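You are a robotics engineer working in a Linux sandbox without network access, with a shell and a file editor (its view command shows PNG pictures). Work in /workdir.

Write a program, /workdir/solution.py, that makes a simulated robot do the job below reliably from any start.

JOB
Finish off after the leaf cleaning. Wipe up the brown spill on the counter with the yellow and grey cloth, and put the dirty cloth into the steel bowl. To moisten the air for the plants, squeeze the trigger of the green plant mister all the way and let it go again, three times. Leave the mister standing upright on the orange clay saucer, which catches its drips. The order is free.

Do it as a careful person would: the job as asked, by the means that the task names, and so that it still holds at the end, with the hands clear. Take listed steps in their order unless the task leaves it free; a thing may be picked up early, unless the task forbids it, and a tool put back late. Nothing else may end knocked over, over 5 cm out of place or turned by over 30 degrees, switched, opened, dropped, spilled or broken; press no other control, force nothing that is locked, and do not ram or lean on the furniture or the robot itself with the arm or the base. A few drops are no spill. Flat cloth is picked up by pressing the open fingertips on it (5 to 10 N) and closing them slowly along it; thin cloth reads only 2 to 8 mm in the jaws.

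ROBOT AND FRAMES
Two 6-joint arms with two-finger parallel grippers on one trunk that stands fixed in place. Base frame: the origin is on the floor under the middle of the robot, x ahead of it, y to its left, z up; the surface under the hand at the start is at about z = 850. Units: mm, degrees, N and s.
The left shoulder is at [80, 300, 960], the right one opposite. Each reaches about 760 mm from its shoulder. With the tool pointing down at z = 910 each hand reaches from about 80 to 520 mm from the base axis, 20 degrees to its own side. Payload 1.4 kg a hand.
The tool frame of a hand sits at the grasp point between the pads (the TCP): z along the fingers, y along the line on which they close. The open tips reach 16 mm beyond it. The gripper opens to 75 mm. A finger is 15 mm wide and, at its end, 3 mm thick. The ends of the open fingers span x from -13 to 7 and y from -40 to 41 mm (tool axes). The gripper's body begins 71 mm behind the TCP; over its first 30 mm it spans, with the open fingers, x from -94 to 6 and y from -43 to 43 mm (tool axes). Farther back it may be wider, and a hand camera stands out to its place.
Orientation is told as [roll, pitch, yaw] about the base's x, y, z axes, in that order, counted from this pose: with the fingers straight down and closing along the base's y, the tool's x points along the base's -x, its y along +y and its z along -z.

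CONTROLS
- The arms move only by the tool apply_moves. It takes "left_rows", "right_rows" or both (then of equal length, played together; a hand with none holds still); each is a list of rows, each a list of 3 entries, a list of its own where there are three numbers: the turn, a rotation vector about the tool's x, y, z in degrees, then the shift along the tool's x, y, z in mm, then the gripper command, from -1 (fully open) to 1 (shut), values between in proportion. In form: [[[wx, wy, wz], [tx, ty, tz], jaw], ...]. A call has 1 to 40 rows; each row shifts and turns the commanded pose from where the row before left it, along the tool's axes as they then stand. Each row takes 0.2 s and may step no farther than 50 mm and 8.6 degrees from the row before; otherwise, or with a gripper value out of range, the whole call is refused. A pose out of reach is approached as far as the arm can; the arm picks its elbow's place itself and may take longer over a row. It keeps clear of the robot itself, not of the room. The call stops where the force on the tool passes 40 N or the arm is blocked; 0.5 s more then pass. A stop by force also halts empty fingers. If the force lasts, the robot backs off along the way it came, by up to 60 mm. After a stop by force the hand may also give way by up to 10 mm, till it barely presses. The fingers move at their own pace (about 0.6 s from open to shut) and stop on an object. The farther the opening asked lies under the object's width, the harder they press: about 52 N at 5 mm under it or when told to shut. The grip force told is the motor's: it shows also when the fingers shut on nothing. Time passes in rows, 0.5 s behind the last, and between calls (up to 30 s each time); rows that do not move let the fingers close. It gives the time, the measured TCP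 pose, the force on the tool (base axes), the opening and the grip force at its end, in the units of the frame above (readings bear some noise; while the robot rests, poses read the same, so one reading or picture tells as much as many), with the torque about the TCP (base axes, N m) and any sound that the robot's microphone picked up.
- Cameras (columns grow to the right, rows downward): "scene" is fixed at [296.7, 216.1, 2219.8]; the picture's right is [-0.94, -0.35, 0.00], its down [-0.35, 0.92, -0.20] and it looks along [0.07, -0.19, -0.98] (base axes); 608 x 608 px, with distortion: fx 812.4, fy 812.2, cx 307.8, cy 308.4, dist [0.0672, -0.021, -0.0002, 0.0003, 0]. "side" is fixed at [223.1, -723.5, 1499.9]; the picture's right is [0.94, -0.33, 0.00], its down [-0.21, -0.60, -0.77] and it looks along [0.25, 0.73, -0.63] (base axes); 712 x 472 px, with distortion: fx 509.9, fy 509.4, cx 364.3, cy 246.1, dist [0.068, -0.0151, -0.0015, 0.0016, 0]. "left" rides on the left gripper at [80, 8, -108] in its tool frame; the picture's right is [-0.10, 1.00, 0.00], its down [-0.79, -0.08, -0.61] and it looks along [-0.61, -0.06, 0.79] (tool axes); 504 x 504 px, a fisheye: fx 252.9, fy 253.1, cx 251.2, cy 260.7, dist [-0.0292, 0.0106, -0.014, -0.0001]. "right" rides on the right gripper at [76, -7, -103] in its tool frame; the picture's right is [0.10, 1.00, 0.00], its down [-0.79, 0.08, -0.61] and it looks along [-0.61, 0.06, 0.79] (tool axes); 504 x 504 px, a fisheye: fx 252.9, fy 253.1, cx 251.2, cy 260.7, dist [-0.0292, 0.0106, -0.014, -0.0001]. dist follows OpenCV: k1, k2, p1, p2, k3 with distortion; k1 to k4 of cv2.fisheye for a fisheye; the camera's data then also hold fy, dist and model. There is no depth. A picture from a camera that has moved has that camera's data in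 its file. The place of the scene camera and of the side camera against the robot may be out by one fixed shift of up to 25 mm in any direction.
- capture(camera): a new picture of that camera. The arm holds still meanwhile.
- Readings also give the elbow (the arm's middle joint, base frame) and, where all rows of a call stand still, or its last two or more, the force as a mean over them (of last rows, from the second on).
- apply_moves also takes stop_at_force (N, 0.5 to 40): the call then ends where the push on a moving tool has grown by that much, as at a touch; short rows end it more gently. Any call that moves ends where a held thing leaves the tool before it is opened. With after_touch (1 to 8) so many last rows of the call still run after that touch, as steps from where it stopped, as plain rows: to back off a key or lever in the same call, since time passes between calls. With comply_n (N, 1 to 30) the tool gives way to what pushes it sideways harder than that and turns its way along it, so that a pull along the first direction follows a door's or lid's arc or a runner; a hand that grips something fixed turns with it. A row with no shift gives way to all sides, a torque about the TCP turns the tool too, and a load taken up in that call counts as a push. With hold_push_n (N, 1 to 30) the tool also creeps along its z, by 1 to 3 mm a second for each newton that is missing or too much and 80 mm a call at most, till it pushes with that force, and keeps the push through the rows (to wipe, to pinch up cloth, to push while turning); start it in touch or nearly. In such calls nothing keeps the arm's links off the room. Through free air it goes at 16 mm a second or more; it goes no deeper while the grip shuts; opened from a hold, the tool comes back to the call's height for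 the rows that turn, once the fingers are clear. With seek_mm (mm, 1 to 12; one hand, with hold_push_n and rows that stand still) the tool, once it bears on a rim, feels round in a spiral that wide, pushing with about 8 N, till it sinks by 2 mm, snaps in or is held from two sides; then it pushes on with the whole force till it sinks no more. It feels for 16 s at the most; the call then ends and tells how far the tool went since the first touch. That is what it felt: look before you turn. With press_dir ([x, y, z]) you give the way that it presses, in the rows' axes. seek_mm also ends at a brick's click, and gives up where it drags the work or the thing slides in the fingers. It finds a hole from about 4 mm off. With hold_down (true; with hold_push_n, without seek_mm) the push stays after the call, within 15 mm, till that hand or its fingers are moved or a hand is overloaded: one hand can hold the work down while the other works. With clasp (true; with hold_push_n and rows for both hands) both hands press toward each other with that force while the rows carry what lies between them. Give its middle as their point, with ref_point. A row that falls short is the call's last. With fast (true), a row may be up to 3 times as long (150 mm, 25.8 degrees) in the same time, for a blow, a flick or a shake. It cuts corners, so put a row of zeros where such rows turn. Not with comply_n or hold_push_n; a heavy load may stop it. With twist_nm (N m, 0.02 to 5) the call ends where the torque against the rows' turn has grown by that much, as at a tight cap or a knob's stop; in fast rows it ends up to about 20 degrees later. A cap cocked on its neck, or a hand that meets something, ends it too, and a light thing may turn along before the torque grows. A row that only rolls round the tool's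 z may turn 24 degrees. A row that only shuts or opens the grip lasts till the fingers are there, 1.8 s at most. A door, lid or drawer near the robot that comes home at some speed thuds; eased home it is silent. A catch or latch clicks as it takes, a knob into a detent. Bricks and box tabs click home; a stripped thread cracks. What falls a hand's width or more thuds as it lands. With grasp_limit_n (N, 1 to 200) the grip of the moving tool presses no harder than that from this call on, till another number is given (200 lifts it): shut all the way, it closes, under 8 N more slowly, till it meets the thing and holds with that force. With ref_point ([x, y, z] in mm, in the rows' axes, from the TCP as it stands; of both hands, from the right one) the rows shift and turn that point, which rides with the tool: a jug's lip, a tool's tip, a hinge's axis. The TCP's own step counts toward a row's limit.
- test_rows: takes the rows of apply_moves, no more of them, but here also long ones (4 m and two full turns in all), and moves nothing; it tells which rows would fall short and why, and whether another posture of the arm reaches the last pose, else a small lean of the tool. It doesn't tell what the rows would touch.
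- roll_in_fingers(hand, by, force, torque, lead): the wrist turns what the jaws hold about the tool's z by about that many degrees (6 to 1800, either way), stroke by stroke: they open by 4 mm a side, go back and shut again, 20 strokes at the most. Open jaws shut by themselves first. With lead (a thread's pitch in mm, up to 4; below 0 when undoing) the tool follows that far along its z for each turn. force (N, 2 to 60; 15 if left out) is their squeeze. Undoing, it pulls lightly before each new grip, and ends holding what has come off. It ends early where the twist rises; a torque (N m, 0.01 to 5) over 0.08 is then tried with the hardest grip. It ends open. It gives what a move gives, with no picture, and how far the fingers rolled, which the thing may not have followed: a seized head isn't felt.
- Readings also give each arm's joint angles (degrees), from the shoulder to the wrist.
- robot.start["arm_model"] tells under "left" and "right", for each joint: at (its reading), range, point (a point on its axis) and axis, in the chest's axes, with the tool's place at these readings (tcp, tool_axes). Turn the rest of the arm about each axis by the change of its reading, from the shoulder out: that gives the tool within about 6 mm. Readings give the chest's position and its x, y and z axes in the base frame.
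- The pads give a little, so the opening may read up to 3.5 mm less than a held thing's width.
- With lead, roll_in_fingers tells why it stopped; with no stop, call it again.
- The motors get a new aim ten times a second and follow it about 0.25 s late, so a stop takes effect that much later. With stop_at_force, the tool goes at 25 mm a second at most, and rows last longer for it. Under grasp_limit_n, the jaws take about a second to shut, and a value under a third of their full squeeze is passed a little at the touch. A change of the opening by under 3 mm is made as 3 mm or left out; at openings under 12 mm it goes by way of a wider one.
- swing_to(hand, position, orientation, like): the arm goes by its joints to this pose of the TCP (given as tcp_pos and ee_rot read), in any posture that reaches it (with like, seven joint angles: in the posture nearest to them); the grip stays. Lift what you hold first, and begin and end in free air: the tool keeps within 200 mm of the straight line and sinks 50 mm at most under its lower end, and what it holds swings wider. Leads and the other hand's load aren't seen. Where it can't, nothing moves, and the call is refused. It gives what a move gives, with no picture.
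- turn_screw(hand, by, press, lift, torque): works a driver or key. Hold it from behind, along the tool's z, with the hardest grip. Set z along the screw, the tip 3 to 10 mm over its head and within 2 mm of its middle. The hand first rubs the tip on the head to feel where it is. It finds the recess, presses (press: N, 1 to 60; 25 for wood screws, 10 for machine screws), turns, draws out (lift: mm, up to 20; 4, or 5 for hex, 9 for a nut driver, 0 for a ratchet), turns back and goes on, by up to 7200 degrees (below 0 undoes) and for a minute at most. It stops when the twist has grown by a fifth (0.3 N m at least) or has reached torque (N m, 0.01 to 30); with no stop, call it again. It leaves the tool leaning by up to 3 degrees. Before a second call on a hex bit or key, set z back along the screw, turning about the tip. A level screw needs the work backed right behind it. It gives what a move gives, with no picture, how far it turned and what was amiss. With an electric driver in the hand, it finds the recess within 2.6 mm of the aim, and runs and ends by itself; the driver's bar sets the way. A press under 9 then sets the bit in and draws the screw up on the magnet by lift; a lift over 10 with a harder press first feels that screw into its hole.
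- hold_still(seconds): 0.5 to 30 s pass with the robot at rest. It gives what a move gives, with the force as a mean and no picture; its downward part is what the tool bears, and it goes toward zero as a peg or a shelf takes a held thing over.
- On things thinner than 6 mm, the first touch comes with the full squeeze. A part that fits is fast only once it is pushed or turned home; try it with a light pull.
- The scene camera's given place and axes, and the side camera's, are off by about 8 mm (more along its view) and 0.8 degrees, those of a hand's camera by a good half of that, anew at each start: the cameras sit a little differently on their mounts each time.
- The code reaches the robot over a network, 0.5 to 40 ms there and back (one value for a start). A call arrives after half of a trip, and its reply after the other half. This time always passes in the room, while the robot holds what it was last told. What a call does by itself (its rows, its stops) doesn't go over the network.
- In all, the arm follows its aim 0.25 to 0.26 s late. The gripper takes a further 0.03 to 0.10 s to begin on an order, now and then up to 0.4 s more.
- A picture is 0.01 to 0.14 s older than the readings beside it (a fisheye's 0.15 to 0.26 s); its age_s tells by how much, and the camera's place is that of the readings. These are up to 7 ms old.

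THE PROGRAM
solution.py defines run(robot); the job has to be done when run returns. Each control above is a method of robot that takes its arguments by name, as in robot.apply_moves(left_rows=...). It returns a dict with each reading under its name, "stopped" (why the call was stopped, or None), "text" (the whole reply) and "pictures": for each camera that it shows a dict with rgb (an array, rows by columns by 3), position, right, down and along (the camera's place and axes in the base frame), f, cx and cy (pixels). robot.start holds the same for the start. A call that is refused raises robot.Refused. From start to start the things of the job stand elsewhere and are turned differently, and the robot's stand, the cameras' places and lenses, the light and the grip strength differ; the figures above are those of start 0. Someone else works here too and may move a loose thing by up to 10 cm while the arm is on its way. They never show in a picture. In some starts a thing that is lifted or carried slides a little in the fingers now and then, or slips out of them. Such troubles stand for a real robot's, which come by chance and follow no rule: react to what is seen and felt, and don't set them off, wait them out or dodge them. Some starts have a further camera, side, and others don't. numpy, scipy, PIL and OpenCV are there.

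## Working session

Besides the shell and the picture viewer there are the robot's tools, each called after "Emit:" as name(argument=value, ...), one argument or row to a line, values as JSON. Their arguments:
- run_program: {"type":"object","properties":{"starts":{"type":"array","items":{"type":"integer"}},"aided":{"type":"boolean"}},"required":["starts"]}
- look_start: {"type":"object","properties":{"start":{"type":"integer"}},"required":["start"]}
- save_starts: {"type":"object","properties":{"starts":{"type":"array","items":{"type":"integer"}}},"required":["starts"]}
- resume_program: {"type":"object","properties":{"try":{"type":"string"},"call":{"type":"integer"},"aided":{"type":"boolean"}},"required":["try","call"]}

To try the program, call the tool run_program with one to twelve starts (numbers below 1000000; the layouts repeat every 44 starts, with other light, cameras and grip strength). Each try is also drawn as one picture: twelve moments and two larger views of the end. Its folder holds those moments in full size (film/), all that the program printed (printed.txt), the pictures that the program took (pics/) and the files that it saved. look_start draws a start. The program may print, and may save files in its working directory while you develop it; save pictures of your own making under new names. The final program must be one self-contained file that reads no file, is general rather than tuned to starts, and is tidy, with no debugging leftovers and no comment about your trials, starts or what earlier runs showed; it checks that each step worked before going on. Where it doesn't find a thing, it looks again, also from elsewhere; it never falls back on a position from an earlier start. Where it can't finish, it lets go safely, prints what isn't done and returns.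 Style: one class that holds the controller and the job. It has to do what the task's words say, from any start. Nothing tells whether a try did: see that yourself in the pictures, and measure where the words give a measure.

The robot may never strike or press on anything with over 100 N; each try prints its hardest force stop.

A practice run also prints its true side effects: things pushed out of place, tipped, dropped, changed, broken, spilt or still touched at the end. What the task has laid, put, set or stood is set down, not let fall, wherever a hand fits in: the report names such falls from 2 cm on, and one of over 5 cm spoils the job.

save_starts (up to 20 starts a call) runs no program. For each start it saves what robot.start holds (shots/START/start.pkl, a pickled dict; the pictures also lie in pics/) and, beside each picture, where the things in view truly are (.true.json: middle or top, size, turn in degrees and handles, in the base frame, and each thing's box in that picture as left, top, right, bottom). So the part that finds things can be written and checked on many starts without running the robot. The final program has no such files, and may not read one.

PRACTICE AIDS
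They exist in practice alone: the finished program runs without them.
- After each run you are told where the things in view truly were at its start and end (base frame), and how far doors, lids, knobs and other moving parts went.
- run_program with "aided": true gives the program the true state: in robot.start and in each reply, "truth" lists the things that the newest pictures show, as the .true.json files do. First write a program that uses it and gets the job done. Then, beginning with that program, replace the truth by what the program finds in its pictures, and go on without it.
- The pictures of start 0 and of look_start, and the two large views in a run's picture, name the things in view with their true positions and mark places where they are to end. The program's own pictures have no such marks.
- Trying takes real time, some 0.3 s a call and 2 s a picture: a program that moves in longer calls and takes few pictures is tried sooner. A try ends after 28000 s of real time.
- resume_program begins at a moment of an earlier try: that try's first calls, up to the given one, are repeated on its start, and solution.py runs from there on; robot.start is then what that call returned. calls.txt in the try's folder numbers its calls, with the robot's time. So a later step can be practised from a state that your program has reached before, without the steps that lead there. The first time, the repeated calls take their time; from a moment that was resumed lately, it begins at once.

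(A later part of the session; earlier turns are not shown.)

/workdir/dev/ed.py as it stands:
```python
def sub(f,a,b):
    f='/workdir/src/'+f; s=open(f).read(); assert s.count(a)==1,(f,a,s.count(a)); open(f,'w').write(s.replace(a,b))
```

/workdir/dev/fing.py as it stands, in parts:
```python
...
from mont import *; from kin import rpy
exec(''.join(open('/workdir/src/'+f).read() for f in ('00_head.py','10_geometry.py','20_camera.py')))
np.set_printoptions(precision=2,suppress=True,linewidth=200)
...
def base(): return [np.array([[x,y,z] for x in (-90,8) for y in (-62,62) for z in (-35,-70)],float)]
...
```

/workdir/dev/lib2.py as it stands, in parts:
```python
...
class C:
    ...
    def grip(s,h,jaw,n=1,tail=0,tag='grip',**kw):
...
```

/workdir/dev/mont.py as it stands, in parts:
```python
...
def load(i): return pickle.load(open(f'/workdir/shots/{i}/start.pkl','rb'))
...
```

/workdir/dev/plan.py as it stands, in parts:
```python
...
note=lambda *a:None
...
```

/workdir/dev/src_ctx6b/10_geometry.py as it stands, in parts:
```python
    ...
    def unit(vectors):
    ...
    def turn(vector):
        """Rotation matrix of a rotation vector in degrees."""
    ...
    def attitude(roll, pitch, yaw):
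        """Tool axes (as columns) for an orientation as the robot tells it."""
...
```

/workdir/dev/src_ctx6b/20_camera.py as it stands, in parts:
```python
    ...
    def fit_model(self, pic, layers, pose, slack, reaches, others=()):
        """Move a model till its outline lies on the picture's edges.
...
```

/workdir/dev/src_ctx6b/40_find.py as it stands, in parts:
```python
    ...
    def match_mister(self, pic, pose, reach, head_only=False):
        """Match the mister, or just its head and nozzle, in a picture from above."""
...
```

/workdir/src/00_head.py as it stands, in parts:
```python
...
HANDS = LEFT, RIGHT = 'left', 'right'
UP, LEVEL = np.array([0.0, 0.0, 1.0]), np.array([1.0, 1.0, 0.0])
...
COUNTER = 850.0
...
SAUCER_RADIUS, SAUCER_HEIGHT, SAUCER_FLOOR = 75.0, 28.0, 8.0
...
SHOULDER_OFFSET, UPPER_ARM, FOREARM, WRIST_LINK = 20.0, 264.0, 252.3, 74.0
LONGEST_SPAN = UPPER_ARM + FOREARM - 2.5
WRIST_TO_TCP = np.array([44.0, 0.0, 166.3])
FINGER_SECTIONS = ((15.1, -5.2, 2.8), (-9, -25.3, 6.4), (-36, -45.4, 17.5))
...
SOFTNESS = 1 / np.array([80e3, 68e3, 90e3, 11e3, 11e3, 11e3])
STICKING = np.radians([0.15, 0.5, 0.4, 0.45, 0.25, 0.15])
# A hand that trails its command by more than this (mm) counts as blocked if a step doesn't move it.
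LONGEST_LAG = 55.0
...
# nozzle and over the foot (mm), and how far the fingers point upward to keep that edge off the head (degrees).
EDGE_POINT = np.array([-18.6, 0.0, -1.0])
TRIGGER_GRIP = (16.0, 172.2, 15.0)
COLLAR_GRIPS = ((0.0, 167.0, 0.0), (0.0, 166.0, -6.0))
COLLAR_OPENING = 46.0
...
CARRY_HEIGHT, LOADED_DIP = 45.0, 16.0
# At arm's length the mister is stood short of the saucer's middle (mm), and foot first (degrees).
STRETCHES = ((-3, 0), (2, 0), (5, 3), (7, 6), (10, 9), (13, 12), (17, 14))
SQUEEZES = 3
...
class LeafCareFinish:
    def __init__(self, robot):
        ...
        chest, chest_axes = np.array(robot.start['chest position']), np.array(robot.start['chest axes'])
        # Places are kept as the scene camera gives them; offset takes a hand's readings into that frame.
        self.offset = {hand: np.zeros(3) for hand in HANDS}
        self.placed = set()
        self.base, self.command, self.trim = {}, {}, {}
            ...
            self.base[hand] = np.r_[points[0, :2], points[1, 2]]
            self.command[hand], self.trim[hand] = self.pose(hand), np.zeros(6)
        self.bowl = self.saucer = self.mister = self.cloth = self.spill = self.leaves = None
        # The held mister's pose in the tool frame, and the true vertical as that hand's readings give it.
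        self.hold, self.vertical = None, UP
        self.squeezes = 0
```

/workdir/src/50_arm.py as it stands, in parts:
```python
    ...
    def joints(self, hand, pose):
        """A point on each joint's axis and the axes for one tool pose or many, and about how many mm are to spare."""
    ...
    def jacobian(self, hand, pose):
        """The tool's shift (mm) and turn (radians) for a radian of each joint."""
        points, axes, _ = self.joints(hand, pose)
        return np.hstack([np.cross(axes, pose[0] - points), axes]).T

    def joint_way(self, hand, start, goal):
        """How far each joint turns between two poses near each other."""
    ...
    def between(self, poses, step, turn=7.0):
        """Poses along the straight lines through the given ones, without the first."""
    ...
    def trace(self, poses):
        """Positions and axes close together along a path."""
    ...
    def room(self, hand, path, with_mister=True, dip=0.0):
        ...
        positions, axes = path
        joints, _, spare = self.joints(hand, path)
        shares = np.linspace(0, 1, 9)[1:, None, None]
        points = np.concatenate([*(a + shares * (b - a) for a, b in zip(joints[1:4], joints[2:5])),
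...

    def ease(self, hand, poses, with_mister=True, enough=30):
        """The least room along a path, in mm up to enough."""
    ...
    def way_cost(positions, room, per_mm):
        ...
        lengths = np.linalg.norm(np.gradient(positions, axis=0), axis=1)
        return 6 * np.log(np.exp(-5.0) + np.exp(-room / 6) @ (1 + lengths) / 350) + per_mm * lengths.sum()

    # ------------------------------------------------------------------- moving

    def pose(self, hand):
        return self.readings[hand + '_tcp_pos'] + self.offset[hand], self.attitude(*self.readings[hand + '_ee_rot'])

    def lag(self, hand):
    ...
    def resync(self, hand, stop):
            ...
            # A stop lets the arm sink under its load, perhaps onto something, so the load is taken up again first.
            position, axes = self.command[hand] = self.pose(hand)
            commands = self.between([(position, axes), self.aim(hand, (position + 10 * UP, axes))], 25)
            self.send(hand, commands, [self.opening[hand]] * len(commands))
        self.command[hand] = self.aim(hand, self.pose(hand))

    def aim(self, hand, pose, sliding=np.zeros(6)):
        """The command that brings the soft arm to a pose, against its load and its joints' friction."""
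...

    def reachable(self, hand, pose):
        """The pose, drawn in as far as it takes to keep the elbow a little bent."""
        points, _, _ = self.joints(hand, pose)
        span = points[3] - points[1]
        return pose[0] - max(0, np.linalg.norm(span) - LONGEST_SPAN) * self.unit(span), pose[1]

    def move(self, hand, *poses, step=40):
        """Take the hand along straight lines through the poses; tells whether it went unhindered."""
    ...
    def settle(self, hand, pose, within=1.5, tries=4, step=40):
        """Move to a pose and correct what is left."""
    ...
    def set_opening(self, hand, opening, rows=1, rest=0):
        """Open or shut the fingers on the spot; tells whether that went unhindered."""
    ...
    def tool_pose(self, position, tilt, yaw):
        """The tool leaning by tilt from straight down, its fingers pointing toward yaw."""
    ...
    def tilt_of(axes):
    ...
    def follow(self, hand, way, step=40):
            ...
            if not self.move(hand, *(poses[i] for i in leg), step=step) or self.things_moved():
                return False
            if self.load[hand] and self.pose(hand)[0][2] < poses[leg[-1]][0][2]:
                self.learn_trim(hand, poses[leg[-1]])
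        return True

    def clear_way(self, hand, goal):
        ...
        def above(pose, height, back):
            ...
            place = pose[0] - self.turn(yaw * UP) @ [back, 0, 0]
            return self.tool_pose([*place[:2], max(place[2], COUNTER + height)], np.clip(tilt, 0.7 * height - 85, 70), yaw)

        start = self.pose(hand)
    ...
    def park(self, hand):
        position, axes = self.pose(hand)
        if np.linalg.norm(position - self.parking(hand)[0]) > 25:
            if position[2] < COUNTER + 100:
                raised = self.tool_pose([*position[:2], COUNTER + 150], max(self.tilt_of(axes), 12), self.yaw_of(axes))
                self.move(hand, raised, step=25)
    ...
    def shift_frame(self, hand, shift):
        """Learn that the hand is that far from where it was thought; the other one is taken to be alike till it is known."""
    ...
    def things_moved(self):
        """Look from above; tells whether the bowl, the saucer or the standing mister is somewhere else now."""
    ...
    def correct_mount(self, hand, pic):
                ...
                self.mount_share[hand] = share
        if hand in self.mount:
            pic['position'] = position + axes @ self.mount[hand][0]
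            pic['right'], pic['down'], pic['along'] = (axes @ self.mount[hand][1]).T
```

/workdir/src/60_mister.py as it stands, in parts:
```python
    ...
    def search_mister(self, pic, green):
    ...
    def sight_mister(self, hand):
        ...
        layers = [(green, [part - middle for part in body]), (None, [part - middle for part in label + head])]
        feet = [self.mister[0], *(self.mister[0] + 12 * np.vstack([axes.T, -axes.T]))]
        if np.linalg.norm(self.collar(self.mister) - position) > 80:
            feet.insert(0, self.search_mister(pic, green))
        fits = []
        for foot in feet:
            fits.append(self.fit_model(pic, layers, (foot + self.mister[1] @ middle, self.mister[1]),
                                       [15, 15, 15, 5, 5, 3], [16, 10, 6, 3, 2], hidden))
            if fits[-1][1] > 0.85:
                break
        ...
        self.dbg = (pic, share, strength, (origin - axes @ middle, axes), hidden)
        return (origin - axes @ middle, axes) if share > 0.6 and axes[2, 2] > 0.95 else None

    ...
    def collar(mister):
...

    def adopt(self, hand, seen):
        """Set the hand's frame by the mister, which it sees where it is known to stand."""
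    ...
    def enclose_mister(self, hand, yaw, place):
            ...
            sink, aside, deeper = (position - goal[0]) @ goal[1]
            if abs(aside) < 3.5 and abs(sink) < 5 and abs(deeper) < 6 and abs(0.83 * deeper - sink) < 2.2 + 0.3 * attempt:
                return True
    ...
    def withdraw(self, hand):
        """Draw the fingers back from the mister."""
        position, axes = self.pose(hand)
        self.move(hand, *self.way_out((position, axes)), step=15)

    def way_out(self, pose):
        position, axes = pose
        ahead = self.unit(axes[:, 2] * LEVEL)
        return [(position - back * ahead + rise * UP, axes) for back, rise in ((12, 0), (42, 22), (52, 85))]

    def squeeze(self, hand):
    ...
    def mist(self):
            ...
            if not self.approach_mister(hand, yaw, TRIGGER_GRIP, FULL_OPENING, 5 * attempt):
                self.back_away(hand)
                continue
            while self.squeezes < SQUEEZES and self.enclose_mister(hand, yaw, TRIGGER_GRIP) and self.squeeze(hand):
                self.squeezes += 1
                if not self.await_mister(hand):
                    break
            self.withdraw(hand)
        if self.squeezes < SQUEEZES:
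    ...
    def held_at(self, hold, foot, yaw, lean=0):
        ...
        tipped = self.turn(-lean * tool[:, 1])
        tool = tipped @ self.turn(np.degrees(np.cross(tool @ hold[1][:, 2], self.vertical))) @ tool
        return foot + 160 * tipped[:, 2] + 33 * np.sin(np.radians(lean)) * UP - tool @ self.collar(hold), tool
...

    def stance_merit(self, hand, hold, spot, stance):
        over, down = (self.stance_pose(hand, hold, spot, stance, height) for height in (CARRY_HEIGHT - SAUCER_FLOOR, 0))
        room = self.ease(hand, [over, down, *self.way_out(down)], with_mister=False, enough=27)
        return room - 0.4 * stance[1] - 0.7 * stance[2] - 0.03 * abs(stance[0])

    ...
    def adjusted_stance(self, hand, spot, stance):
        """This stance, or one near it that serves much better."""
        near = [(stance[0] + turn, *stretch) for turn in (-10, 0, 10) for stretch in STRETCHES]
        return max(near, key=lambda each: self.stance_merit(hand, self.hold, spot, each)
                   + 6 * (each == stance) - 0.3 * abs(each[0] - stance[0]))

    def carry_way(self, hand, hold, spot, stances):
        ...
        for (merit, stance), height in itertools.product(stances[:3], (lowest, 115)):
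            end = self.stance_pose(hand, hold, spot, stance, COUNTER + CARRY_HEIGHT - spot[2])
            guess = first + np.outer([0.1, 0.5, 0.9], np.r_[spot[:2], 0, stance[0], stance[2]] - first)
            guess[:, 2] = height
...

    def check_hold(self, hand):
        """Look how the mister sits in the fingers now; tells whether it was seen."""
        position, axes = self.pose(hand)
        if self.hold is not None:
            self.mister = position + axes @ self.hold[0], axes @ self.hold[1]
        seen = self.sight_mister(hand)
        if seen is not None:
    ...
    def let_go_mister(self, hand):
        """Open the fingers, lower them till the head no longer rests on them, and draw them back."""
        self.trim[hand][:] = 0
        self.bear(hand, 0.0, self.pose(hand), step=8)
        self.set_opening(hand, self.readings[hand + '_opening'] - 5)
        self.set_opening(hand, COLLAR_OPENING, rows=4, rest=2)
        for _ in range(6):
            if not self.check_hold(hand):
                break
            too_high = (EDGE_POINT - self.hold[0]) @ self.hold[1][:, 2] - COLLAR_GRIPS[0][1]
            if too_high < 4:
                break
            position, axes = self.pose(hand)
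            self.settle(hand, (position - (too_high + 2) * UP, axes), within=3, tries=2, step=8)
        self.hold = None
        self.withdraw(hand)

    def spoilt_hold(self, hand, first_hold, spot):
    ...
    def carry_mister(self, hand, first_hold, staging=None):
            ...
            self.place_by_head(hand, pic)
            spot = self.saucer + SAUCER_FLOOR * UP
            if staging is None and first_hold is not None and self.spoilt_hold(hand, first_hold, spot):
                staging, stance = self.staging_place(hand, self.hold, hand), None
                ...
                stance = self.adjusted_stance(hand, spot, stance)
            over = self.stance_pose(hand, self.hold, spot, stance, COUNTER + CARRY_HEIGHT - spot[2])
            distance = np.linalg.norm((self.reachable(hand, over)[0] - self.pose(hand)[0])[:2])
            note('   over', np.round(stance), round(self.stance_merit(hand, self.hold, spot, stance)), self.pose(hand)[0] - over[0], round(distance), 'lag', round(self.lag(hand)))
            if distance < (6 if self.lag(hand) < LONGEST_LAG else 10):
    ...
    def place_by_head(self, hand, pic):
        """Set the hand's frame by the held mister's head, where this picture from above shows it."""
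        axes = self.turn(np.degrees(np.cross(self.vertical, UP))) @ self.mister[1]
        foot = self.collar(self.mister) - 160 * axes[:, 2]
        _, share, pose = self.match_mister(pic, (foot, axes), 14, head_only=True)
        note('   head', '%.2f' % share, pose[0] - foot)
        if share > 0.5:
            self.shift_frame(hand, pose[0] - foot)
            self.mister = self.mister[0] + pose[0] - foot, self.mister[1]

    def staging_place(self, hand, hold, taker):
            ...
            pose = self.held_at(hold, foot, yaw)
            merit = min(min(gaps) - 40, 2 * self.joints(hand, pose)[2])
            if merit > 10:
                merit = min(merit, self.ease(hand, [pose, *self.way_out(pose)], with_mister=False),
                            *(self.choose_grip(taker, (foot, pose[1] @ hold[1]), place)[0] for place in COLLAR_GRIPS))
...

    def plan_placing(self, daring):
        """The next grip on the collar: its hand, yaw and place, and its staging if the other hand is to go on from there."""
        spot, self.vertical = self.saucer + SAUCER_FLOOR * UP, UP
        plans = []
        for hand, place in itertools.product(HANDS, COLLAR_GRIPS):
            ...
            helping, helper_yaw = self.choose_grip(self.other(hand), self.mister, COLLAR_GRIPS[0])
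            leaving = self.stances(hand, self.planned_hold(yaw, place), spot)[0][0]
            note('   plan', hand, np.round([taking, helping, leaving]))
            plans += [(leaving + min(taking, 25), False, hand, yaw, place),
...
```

```bash
cd /workdir && grep -v shifts runs/025_start173/notes.txt | cut -c1-170 | awk '/attempt/{p=1} p' | head -52 | grep -v "fit.* l "
```

```text
#48 attempt -> None
#49 on_saucer -> False
   plan left [  30.   27. -545.]
   plan left [  30.   27. -554.]
   plan right [27. 30. -6.]
   plan right [ 20.  30. -10.]
#61 fit 11 r 0.97 foot [743.4  50.5 828.2] rot [-2.1  2.9  8. ] edge [  9.9 131.7 190. ] op 75.0 true [710.0, 47.0, 931.0] yaw -85.0 tilt 0 trig -0.0
#61 approach_mister right -> False
#62 on_saucer -> False
   plan left [  30.   22. -545.]
   plan left [  30.   22. -554.]
   plan right [ 22.  30. -18.]
   plan right [ 16.  30. -12.]
#63 staging_place left right -> ([710.  60. 850.] (0 0 0))
#80 approach_mister left -> True
#94 enclose_mister left -> True
#101 lift_mister left -> True
   head 0.87 [-0.1 -3.8  0. ]
   stances [(30, array([0, 0, 0]))]
#104 carry_way left -> ((0 0 0) ([ 729.4   58.4 1051.2]/[-3.  90.5  4.8] [ 724.3   57.9 1051.2]/[-2.  90.5  3.9] [ 724.    57.8 1051.2]/[-1.9 90.5  3.7] [ 710.1   60.  10
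   head 0.83 [-0.9 -1.5  0. ]
   over [0 0 0] 27 [-1.6 -0.9 -2.3] 2 lag 51
   too high by [-1.1 -0.  -0.2]
#118 let_go_mister left -> None
#120 on_saucer -> False
   plan left [  30.   30. -534.]
   plan left [  30.   30. -542.]
   plan right [ 30.  30. -18.]
   plan right [ 30.  30. -12.]
#131 fit 22 r 0.96 foot [698.4  55.5 852.7] rot [-2.5  1.8  1.3] edge [  5.5 116.8 160.3] op 75.0 true [678.0, 47.0, 931.0] yaw -89.0 tilt 0 trig -0.0
#134 fit 23 r 0.96 foot [700.3  52.6 852.5] rot [-2.3  1.8 -1.1] edge [ -1.2  62.7 164.3] op 46.0 true [678.0, 47.0, 931.0] yaw -89.0 tilt 0 trig -0.0
#137 fit 24 r 0.98 foot [699.8  54.6 852.7] rot [-2.2  2.4 -1.1] edge [ -0.5  33.5 164. ] op 46.0 true [678.0, 47.0, 931.0] yaw -89.0 tilt 0 trig -0.0
#138 approach_mister right -> True
#145 fit 25 r 0.99 foot [701.1  56.6 853.3] rot [-1.9  2.8  1.9] edge [ -1.5   3.4 165.1] op 46.0 true [679.0, 46.0, 931.0] yaw -86.0 tilt 0 trig -0.0
#149 fit 26 r 1.00 foot [697.5  54.8 850.7] rot [-1.8  2.9  2.2] edge [  2.1   0.4 161.7] op 46.0 true [679.0, 46.0, 931.0] yaw -86.0 tilt 0 trig -0.0
#153 fit 27 r 0.97 foot [698.   56.1 850.8] rot [-1.8  2.9  2. ] edge [  0.1  -0.6 160.9] op 46.0 true [679.0, 46.0, 931.0] yaw -86.0 tilt 0 trig -0.0
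#157 fit 28 r 1.00 foot [696.9  56.9 850.3] rot [-1.9  3.   2.4] edge [ -0.6  -0.7 163. ] op 46.0 true [679.0, 45.0, 931.0] yaw -86.0 tilt 0 trig -0.0
#157 enclose_mister right -> True
#160 fit 29 r 1.00 foot [697.1  55.5 850.3] rot [-1.7  3.1  4.4] edge [ -0.1  -0.5 164.5] op 28.2 true [679.0, 45.0, 931.0] yaw -85.0 tilt 0 trig -0.0
#162 lift_mister right -> True
#164 fit 30 r 1.00 foot [690.4  50.9 910.9] rot [-1.1  2.8  5.2] edge [ -0.1   0.1 164.5] op 28.2 true [668.0, 36.0, 988.0] yaw -85.0 tilt 1 trig -0.0
   head 0.80 [-3.5 -5.7  0. ]
```

```bash
cd /workdir && cp -r src dev/src_ctx7a && cat > /tmp/e1.py <<'EOF'
exec(open('/workdir/dev/ed.py').read())
# --- frame with slant
sub('00_head.py','''        # Places are kept as the scene camera gives them; offset takes a hand's readings into that frame.
        self.offset = {hand: np.zeros(3) for hand in HANDS}
''','''        # Places are kept as the scene camera gives them; offset takes a hand's readings into that frame,
        # and slant is the pitch and the roll by which they are off.
        self.offset = {hand: np.zeros(3) for hand in HANDS}
        self.slant = {hand: np.zeros(2) for hand in HANDS}
''')
sub('00_head.py','self.command[hand], self.trim[hand] = self.pose(hand), np.zeros(6)','self.command[hand], self.trim[hand] = self.read_pose(hand), np.zeros(6)')
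sub('00_head.py','''        # The held mister's pose in the tool frame, and the true vertical as that hand's readings give it.
        self.hold, self.vertical = None, UP
''','''        # The held mister's pose in the tool frame.
        self.hold = None
''')
sub('00_head.py','''LONGEST_SPAN = UPPER_ARM + FOREARM - 2.5
''','''''')
sub('00_head.py','''STRETCHES = ((-3, 0), (2, 0), (5, 3), (7, 6), (10, 9), (13, 12), (17, 14))''','''STRETCHES = ((-3, 0), (2, 0), (5, 3), (7, 6), (10, 9), (13, 12), (18, 10), (17, 14))''')
sub('50_arm.py','''    def pose(self, hand):
        return self.readings[hand + '_tcp_pos'] + self.offset[hand], self.attitude(*self.readings[hand + '_ee_rot'])
''','''    def read_pose(self, hand):
        return self.readings[hand + '_tcp_pos'] + self.offset[hand], self.attitude(*self.readings[hand + '_ee_rot'])

    def as_read(self, hand, pose, sign=1):
        """What the hand reads at one true pose or many; with a sign of -1, the other way round."""
        position, axes = pose
        pitch, roll = sign * self.slant[hand]
        side = np.cross(UP, self.unit((position - axes @ WRIST_TO_TCP - self.base[hand]) * LEVEL))
        return position, self.turn(pitch * side) @ axes @ self.turn(roll * UP)

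    def pose(self, hand):
        return self.as_read(hand, self.read_pose(hand), -1)
''')
sub('50_arm.py','''        joints, _, spare = self.joints(hand, path)
''','''        joints, spare = self.joints(hand, path)[0], self.joints(hand, self.as_read(hand, path))[2]
''')
sub('50_arm.py','''            position, axes = self.command[hand] = self.pose(hand)
            commands = self.between([(position, axes), self.aim(hand, (position + 10 * UP, axes))], 25)
''','''            self.command[hand], (position, axes) = self.read_pose(hand), self.pose(hand)
            commands = self.between([self.command[hand], self.aim(hand, (position + 10 * UP, axes))], 25)
''')
sub('50_arm.py','''        points, axes, _ = self.joints(hand, pose)
        angles = self.trim[hand] + self.load[hand] * SOFTNESS * self.jacobian(hand, pose)[2] + STICKING * sliding
        position, tool = pose
''','''        position, tool = pose = self.as_read(hand, pose)
        points, axes, _ = self.joints(hand, pose)
        angles = self.trim[hand] + self.load[hand] * SOFTNESS * self.jacobian(hand, pose)[2] + STICKING * sliding
''')
sub('50_arm.py','''    def reachable(self, hand, pose):
        """The pose, drawn in as far as it takes to keep the elbow a little bent."""
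        points, _, _ = self.joints(hand, pose)
        span = points[3] - points[1]
        return pose[0] - max(0, np.linalg.norm(span) - LONGEST_SPAN) * self.unit(span), pose[1]
''','''    def reachable(self, hand, pose, slack=2.5):
        """The pose, drawn in as far as it takes to leave the arm that many mm short of straight."""
        points, _, _ = self.joints(hand, self.as_read(hand, pose))
        span = points[3] - points[1]
        return pose[0] - max(0, np.linalg.norm(span) + slack - UPPER_ARM - FOREARM) * self.unit(span), pose[1]
''')
sub('50_arm.py','''            return self.tool_pose([*place[:2], max(place[2], COUNTER + height)], np.clip(tilt, 0.7 * height - 85, 70), yaw)
''','''            place[2] = max(place[2], COUNTER + height)
            return self.reachable(hand, self.tool_pose(place, np.clip(tilt, 0.7 * height - 85, 70), yaw), EASY_SLACK)
''')
sub('00_head.py','''# A hand that trails''','''# Where the way is free to choose, the arm stays this far short of straight (mm).
EASY_SLACK = 10.0
# A hand that trails''')
sub('50_arm.py','''        position, axes = self.pose(hand)
        camera_axes = np.array([pic['right'], pic['down'], pic['along']]).T
''','''        position, axes = self.read_pose(hand)
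        camera_axes = np.array([pic['right'], pic['down'], pic['along']]).T
        self.mount.setdefault(hand, (axes.T @ (pic['position'] - position), axes.T @ camera_axes))
''')
sub('50_arm.py','''        if hand in self.mount:
            pic['position'] = position + axes @ self.mount[hand][0]
            pic['right'], pic['down'], pic['along'] = (axes @ self.mount[hand][1]).T
''','''        position, axes = self.pose(hand)
        pic['position'] = position + axes @ self.mount[hand][0]
        pic['right'], pic['down'], pic['along'] = (axes @ self.mount[hand][1]).T
''')
M='60_mister.py'
sub(M,'''        feet = [self.mister[0], *(self.mister[0] + 12 * np.vstack([axes.T, -axes.T]))]
        if np.linalg.norm(self.collar(self.mister) - position) > 80:
            feet.insert(0, self.search_mister(pic, green))
        fits = []
        for foot in feet:
            fits.append(self.fit_model(pic, layers, (foot + self.mister[1] @ middle, self.mister[1]),
                                       [15, 15, 15, 5, 5, 3], [16, 10, 6, 3, 2], hidden))
''','''        foot, stand = self.mister
        upright = self.turn(np.degrees(np.cross(stand[:, 2], UP))) @ stand
        guesses = [self.mister, (foot, upright), *((foot + 12 * way, stand) for way in np.vstack([axes.T, -axes.T]))]
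        if np.linalg.norm(self.collar(self.mister) - position) > 80:
            guesses.insert(0, (self.search_mister(pic, green), stand))
        fits = []
        for foot, stand in guesses:
            fits.append(self.fit_model(pic, layers, (foot + stand @ middle, stand),
                                       [15, 15, 15, 5, 5, 3], [16, 10, 6, 3, 2], hidden))
''')
sub(M,'axes[2, 2] > 0.95 else None','axes[2, 2] > 0.92 else None')
sub(M,'''    def adopt(self''','''    def straighten(self, hand, seen):
        """Learn the hand's slant from the mister, which it sees standing upright; returns that as it would see it now."""
        position, axes = self.pose(hand)
        ways = np.array([self.joints(hand, (position, axes))[1][1], axes[:, 2]]) * LEVEL
        self.slant[hand] += np.linalg.solve(ways @ ways.T + 0.03 * np.eye(2), ways @ np.degrees(np.cross(UP, seen[1][:, 2])))
        spin = self.pose(hand)[1] @ axes.T
        note('   slant', self.slant[hand])
        return position + spin @ (seen[0] - position), spin @ seen[1]

    def adopt(self''')
sub(M,'''            return False
        self.adopt(hand, seen)
        self.opening[hand] = opening
''','''            return False
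        self.adopt(hand, self.straighten(hand, seen))
        self.opening[hand] = opening
''')
sub(M,'''                return False
            self.adopt(hand, seen)
        return not self.things_moved()
''','''                return False
            self.adopt(hand, self.straighten(hand, seen))
        return not self.things_moved()
''')
sub(M,'''        """Draw the fingers back from the mister."""
        position, axes = self.pose(hand)
        self.move(hand, *self.way_out((position, axes)), step=15)

    def way_out(self, pose):
        position, axes = pose
        ahead = self.unit(axes[:, 2] * LEVEL)
        return [(position - back * ahead + rise * UP, axes) for back, rise in ((12, 0), (42, 22), (52, 85))]
''','''        """Draw the fingers back from the mister and raise them, as far from it as the things behind the hand allow."""
        pose = position, axes = self.pose(hand)
        ahead = self.unit(axes[:, 2] * LEVEL)
        lead = (self.collar(self.mister) - position) @ ahead - 40 * abs(self.mister[1][:, 0] @ ahead)
        ways = [(gap, self.way_out(hand, pose, lead + 14 - gap, tilt))
                for gap, tilt in itertools.product((38, 30, 22, 14, 8), (90, 110))]
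        gap, way = max(ways, key=lambda way: min(way[0], 10 + self.ease(hand, way[1], with_mister=False)))
        note('   way out', gap, round(lead), round(self.tilt_of(way[-1][1])), self.room(hand, self.trace([pose, *way]), False)[::3].round())
        self.move(hand, *way, step=15)

    def way_out(self, hand, pose, lead, tilt=110):
        """Poses that lead back and up from the mister's collar, which is by lead farther ahead than in a grip."""
        position, axes = pose
        ahead = self.unit(axes[:, 2] * LEVEL)
        raised = self.turn(min(0, self.tilt_of(axes) - tilt) * axes[:, 1]) @ axes
        return [self.reachable(hand, (position - max(0, back - lead) * ahead + rise * UP, tool), EASY_SLACK)
                for back, rise, tool in ((12, 0, axes), (42, 22, axes), (50, 100, raised))]
''')
sub(M,'np.cross(tool @ hold[1][:, 2], self.vertical)','np.cross(tool @ hold[1][:, 2], UP)')
sub(M,'''        room = self.ease(hand, [over, down, *self.way_out(down)], with_mister=False, enough=27)
''','''        way_out = self.way_out(hand, down, 160 * np.sin(np.radians(stance[2])))
        room = self.ease(hand, [self.reachable(hand, over, EASY_SLACK), down, *way_out], with_mister=False, enough=27)
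''')
sub(M,'''        """This stance, or one near it that serves much better."""
        near = [(stance[0] + turn, *stretch) for turn in (-10, 0, 10) for stretch in STRETCHES]
        return max(near, key=lambda each: self.stance_merit(hand, self.hold, spot, each)
                   + 6 * (each == stance) - 0.3 * abs(each[0] - stance[0]))
''','''        """This stance, or another at its yaw that serves much better."""
        return max(((stance[0], *stretch) for stretch in STRETCHES),
                   key=lambda each: self.stance_merit(hand, self.hold, spot, each) + 5 * (each == stance))
''')
sub(M,'''            end = self.stance_pose(hand, hold, spot, stance, COUNTER + CARRY_HEIGHT - spot[2])
''','''            end = self.over_spot(hand, hold, spot, stance)
''')
sub(M,'''        over, down = (self.stance_pose(hand, hold, spot, stance, height) for height in (CARRY_HEIGHT - SAUCER_FLOOR, 0))
''','''        over, down = self.over_spot(hand, hold, spot, stance), self.stance_pose(hand, hold, spot, stance)
''')
sub(M,'[self.reachable(hand, over, EASY_SLACK), down, *way_out]','[over, down, *way_out]')
sub(M,'''    def stance_merit(self''','''    def over_spot(self, hand, hold, spot, stance):
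        return self.reachable(hand, self.stance_pose(hand, hold, spot, stance, COUNTER + CARRY_HEIGHT - spot[2]), EASY_SLACK)

    def stance_merit(self''')
sub(M,'''            over = self.stance_pose(hand, self.hold, spot, stance, COUNTER + CARRY_HEIGHT - spot[2])
            distance = np.linalg.norm((self.reachable(hand, over)[0] - self.pose(hand)[0])[:2])
''','''            over = self.over_spot(hand, self.hold, spot, stance)
            distance = np.linalg.norm((over[0] - self.pose(hand)[0])[:2])
''')
sub(M,'''        position, axes = self.pose(hand)
        self.vertical = self.mister[1][:, 2]
''','''        self.mister = self.straighten(hand, self.mister)
        position, axes = self.pose(hand)
''')
sub(M,'''        """Open the fingers, lower them till the head no longer rests on them, and draw them back."""
        self.trim[hand][:] = 0
        self.bear(hand, 0.0, self.pose(hand), step=8)
        self.set_opening(hand, self.readings[hand + '_opening'] - 5)
        self.set_opening(hand, COLLAR_OPENING, rows=4, rest=2)
        for _ in range(6):
            if not self.check_hold(hand):
                break
            too_high = (EDGE_POINT - self.hold[0]) @ self.hold[1][:, 2] - COLLAR_GRIPS[0][1]
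            if too_high < 4:
                break
            position, axes = self.pose(hand)
            self.settle(hand, (position - (too_high + 2) * UP, axes), within=3, tries=2, step=8)
        self.hold = None
        self.withdraw(hand)
''','''        """Open the fingers, shift them till the mister neither leans nor hangs on them, and draw them back."""
        self.trim[hand][:] = 0
        self.bear(hand, 0.0, self.pose(hand), step=8)
        self.follow_hold(hand)
        self.hold = None
        self.set_opening(hand, self.readings[hand + '_opening'] - 5)
        self.set_opening(hand, COLLAR_OPENING, rows=4, rest=2)
        for _ in range(8):
            self.mister = self.sight_mister(hand) or self.mister
            position, axes = self.pose(hand)
            sink, aside, deeper = EDGE_POINT - (self.mister[0] + 165 * self.mister[1][:, 2] - position) @ axes
            too_high = EDGE_SLOPE * deeper - sink
            if deeper < -25 or (too_high < 5 and abs(aside) < 4.5):
                break
            self.settle(hand, (position - aside * axes[:, 1] - max(0, too_high) * UP, axes), within=2.5, tries=2, step=8)
        self.withdraw(hand)
''')
sub(M,'''    def check_hold(self, hand):
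        """Look how the mister sits in the fingers now; tells whether it was seen."""
        position, axes = self.pose(hand)
        if self.hold is not None:
            self.mister = position + axes @ self.hold[0], axes @ self.hold[1]
''','''    def follow_hold(self, hand):
        if self.hold is not None:
            position, axes = self.pose(hand)
            self.mister = position + axes @ self.hold[0], axes @ self.hold[1]

    def check_hold(self, hand):
        """Look how the mister sits in the fingers now; tells whether it was seen."""
        self.follow_hold(hand)
''')
sub(M,'abs(0.83 * deeper - sink)','abs(EDGE_SLOPE * deeper - sink)')
sub('00_head.py','''EDGE_POINT = np.array([-18.6, 0.0, -1.0])
''','''EDGE_POINT, EDGE_SLOPE = np.array([-18.6, 0.0, -1.0]), 0.83
''')
sub(M,'''        axes = self.turn(np.degrees(np.cross(self.vertical, UP))) @ self.mister[1]
        foot = self.collar(self.mister) - 160 * axes[:, 2]
        _, share, pose = self.match_mister(pic, (foot, axes), 14, head_only=True)
        note('   head', '%.2f' % share, pose[0] - foot)
        if share > 0.5:
            self.shift_frame(hand, pose[0] - foot)
            self.mister = self.mister[0] + pose[0] - foot, self.mister[1]
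''','''        _, share, pose = self.match_mister(pic, self.mister, 14, head_only=True)
        note('   head', '%.2f' % share, pose[0] - self.mister[0])
        if share > 0.5:
            self.shift_frame(hand, pose[0] - self.mister[0])
            self.mister = pose
''')
sub(M,'2 * self.joints(hand, pose)[2])','2 * self.joints(hand, self.as_read(hand, pose))[2])')
sub(M,'[pose, *self.way_out(pose)]','[pose, *self.way_out(hand, pose, 0)]')
sub(M,'''        spot, self.vertical = self.saucer + SAUCER_FLOOR * UP, UP
''','''        spot = self.saucer + SAUCER_FLOOR * UP
''')
EOF
python /tmp/e1.py && sh dev/b.sh && grep -n "vertical\|LONGEST_SPAN" src/*; OMP_NUM_THREADS=1 python dev/plan.py 41 20 33 35 36 38 42 0 1 2 9 27 37 25
```

```text
41 trig 25 right -84 -6.0 take 26 leave 13 carry -8 [29. 10.  9.] h [54, 58, 58, 50] bowl 30   3s
20 trig 25 right -90 0.0 take 30 leave 19 carry 22 [43.  2.  0.] h [72, 130, 126, 43] bowl 37   4s
33 trig 25 right -90 -6.0 take 30 leave 10 carry -18 [37. 10.  9.] h [53, 68, 86, 49] bowl 29   4s
35 trig 25 right -90 0.0 take 30 leave 27 carry 29 [28. -3.  0.] h [53, 58, 55, 45] bowl 35 stage [680.  60.] 0  8s
36 trig 17 right -90 -6.0 take 30 leave 12 carry -15 [45. 10.  9.] h [53, 56, 57, 50] bowl 35   4s
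38 trig 25 right -90 -6.0 take 30 leave 13 carry 26 [-16.   7.   6.] h [53, 53, 54, 46] bowl 29   3s
42 trig 25 right -90 0.0 take 30 leave 20 carry 30 [31.  2.  0.] h [53, 57, 57, 43] bowl 35 stage [680.  60.] 0  7s
0 trig 17 right -90 0.0 take 30 leave 28 carry 30 [-12.  -3.   0.] h [53, 53, 53, 45] bowl 39   7s
1 trig 25 right -90 0.0 take 30 leave 28 carry 30 [ 3. -3.  0.] h [53, 53, 53, 45] bowl 39   6s
2 trig 25 right -90 -6.0 take 30 leave 23 carry 30 [10.  5.  3.] h [53, 53, 53, 46] bowl 39   7s
9 trig 25 right -90 -6.0 take 30 leave 20 carry 32 [5. 7. 6.] h [53, 53, 53, 48] bowl 39   7s
27 trig 25 right -90 -6.0 take 30 leave 20 carry 30 [8. 7. 6.] h [53, 53, 53, 48] bowl 39   5s
37 trig 25 right -90 -6.0 take 30 leave 18 carry 26 [44.  7.  6.] h [83, 130, 118, 48] bowl 37   6s
25 trig 25 right -90 0.0 take 30 leave 27 carry 37 [46. -3.  0.] h [53, 53, 53, 45] bowl 39   6s<string>:537: RuntimeWarning: overflow encountered in exp
scipy/optimize/_numdiff.py:686: RuntimeWarning: invalid value encountered in subtract
  df = [f_eval - f0 for f_eval in f_evals]
```

```bash
cd /workdir && cat > /tmp/e1.py <<'EOF'
exec(open('/workdir/dev/ed.py').read())
M='60_mister.py'
sub('50_arm.py','''        return 6 * np.log(np.exp(-5.0) + np.exp(-room / 6) @ (1 + lengths) / 350) + per_mm * lengths.sum()
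''','''        return 6 * np.logaddexp.reduce(np.r_[-5, np.log((1 + lengths) / 350) - room / 6]) + per_mm * lengths.sum()
''')
sub(M,'''    def plan_placing(self, daring):
        """The next grip on the collar: its hand, yaw and place, and its staging if the other hand is to go on from there."""
        spot = self.saucer + SAUCER_FLOOR * UP
''','''    def leaving_merit(self, hand, yaw, place):
        """How well the mister can be left on the saucer from this grip."""
        return self.stances(hand, self.planned_hold(yaw, place), self.saucer + SAUCER_FLOOR * UP)[0][0]

    def plan_placing(self, daring):
        """The next grip on the collar: its hand, yaw and place, and its staging if the other hand is to go on from there."""
''')
sub(M,'''            leaving = self.stances(hand, self.planned_hold(yaw, place), spot)[0][0]
''','''            leaving = self.leaving_merit(hand, yaw, place)
''')
sub(M,'''                self.back_away(hand)
                continue
            if self.enclose_mister(hand, yaw, place) and''','''                self.back_away(hand)
                continue
            if staging is None:
                place = max(COLLAR_GRIPS, key=lambda each: self.leaving_merit(hand, yaw, each)
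                            + min(self.grip_room(hand, self.mister, yaw, each, 32), 25))
                note('   place', place)
            if self.enclose_mister(hand, yaw, place) and''')
EOF
python /tmp/e1.py && sh dev/b.sh
```

```text
(no output)
```

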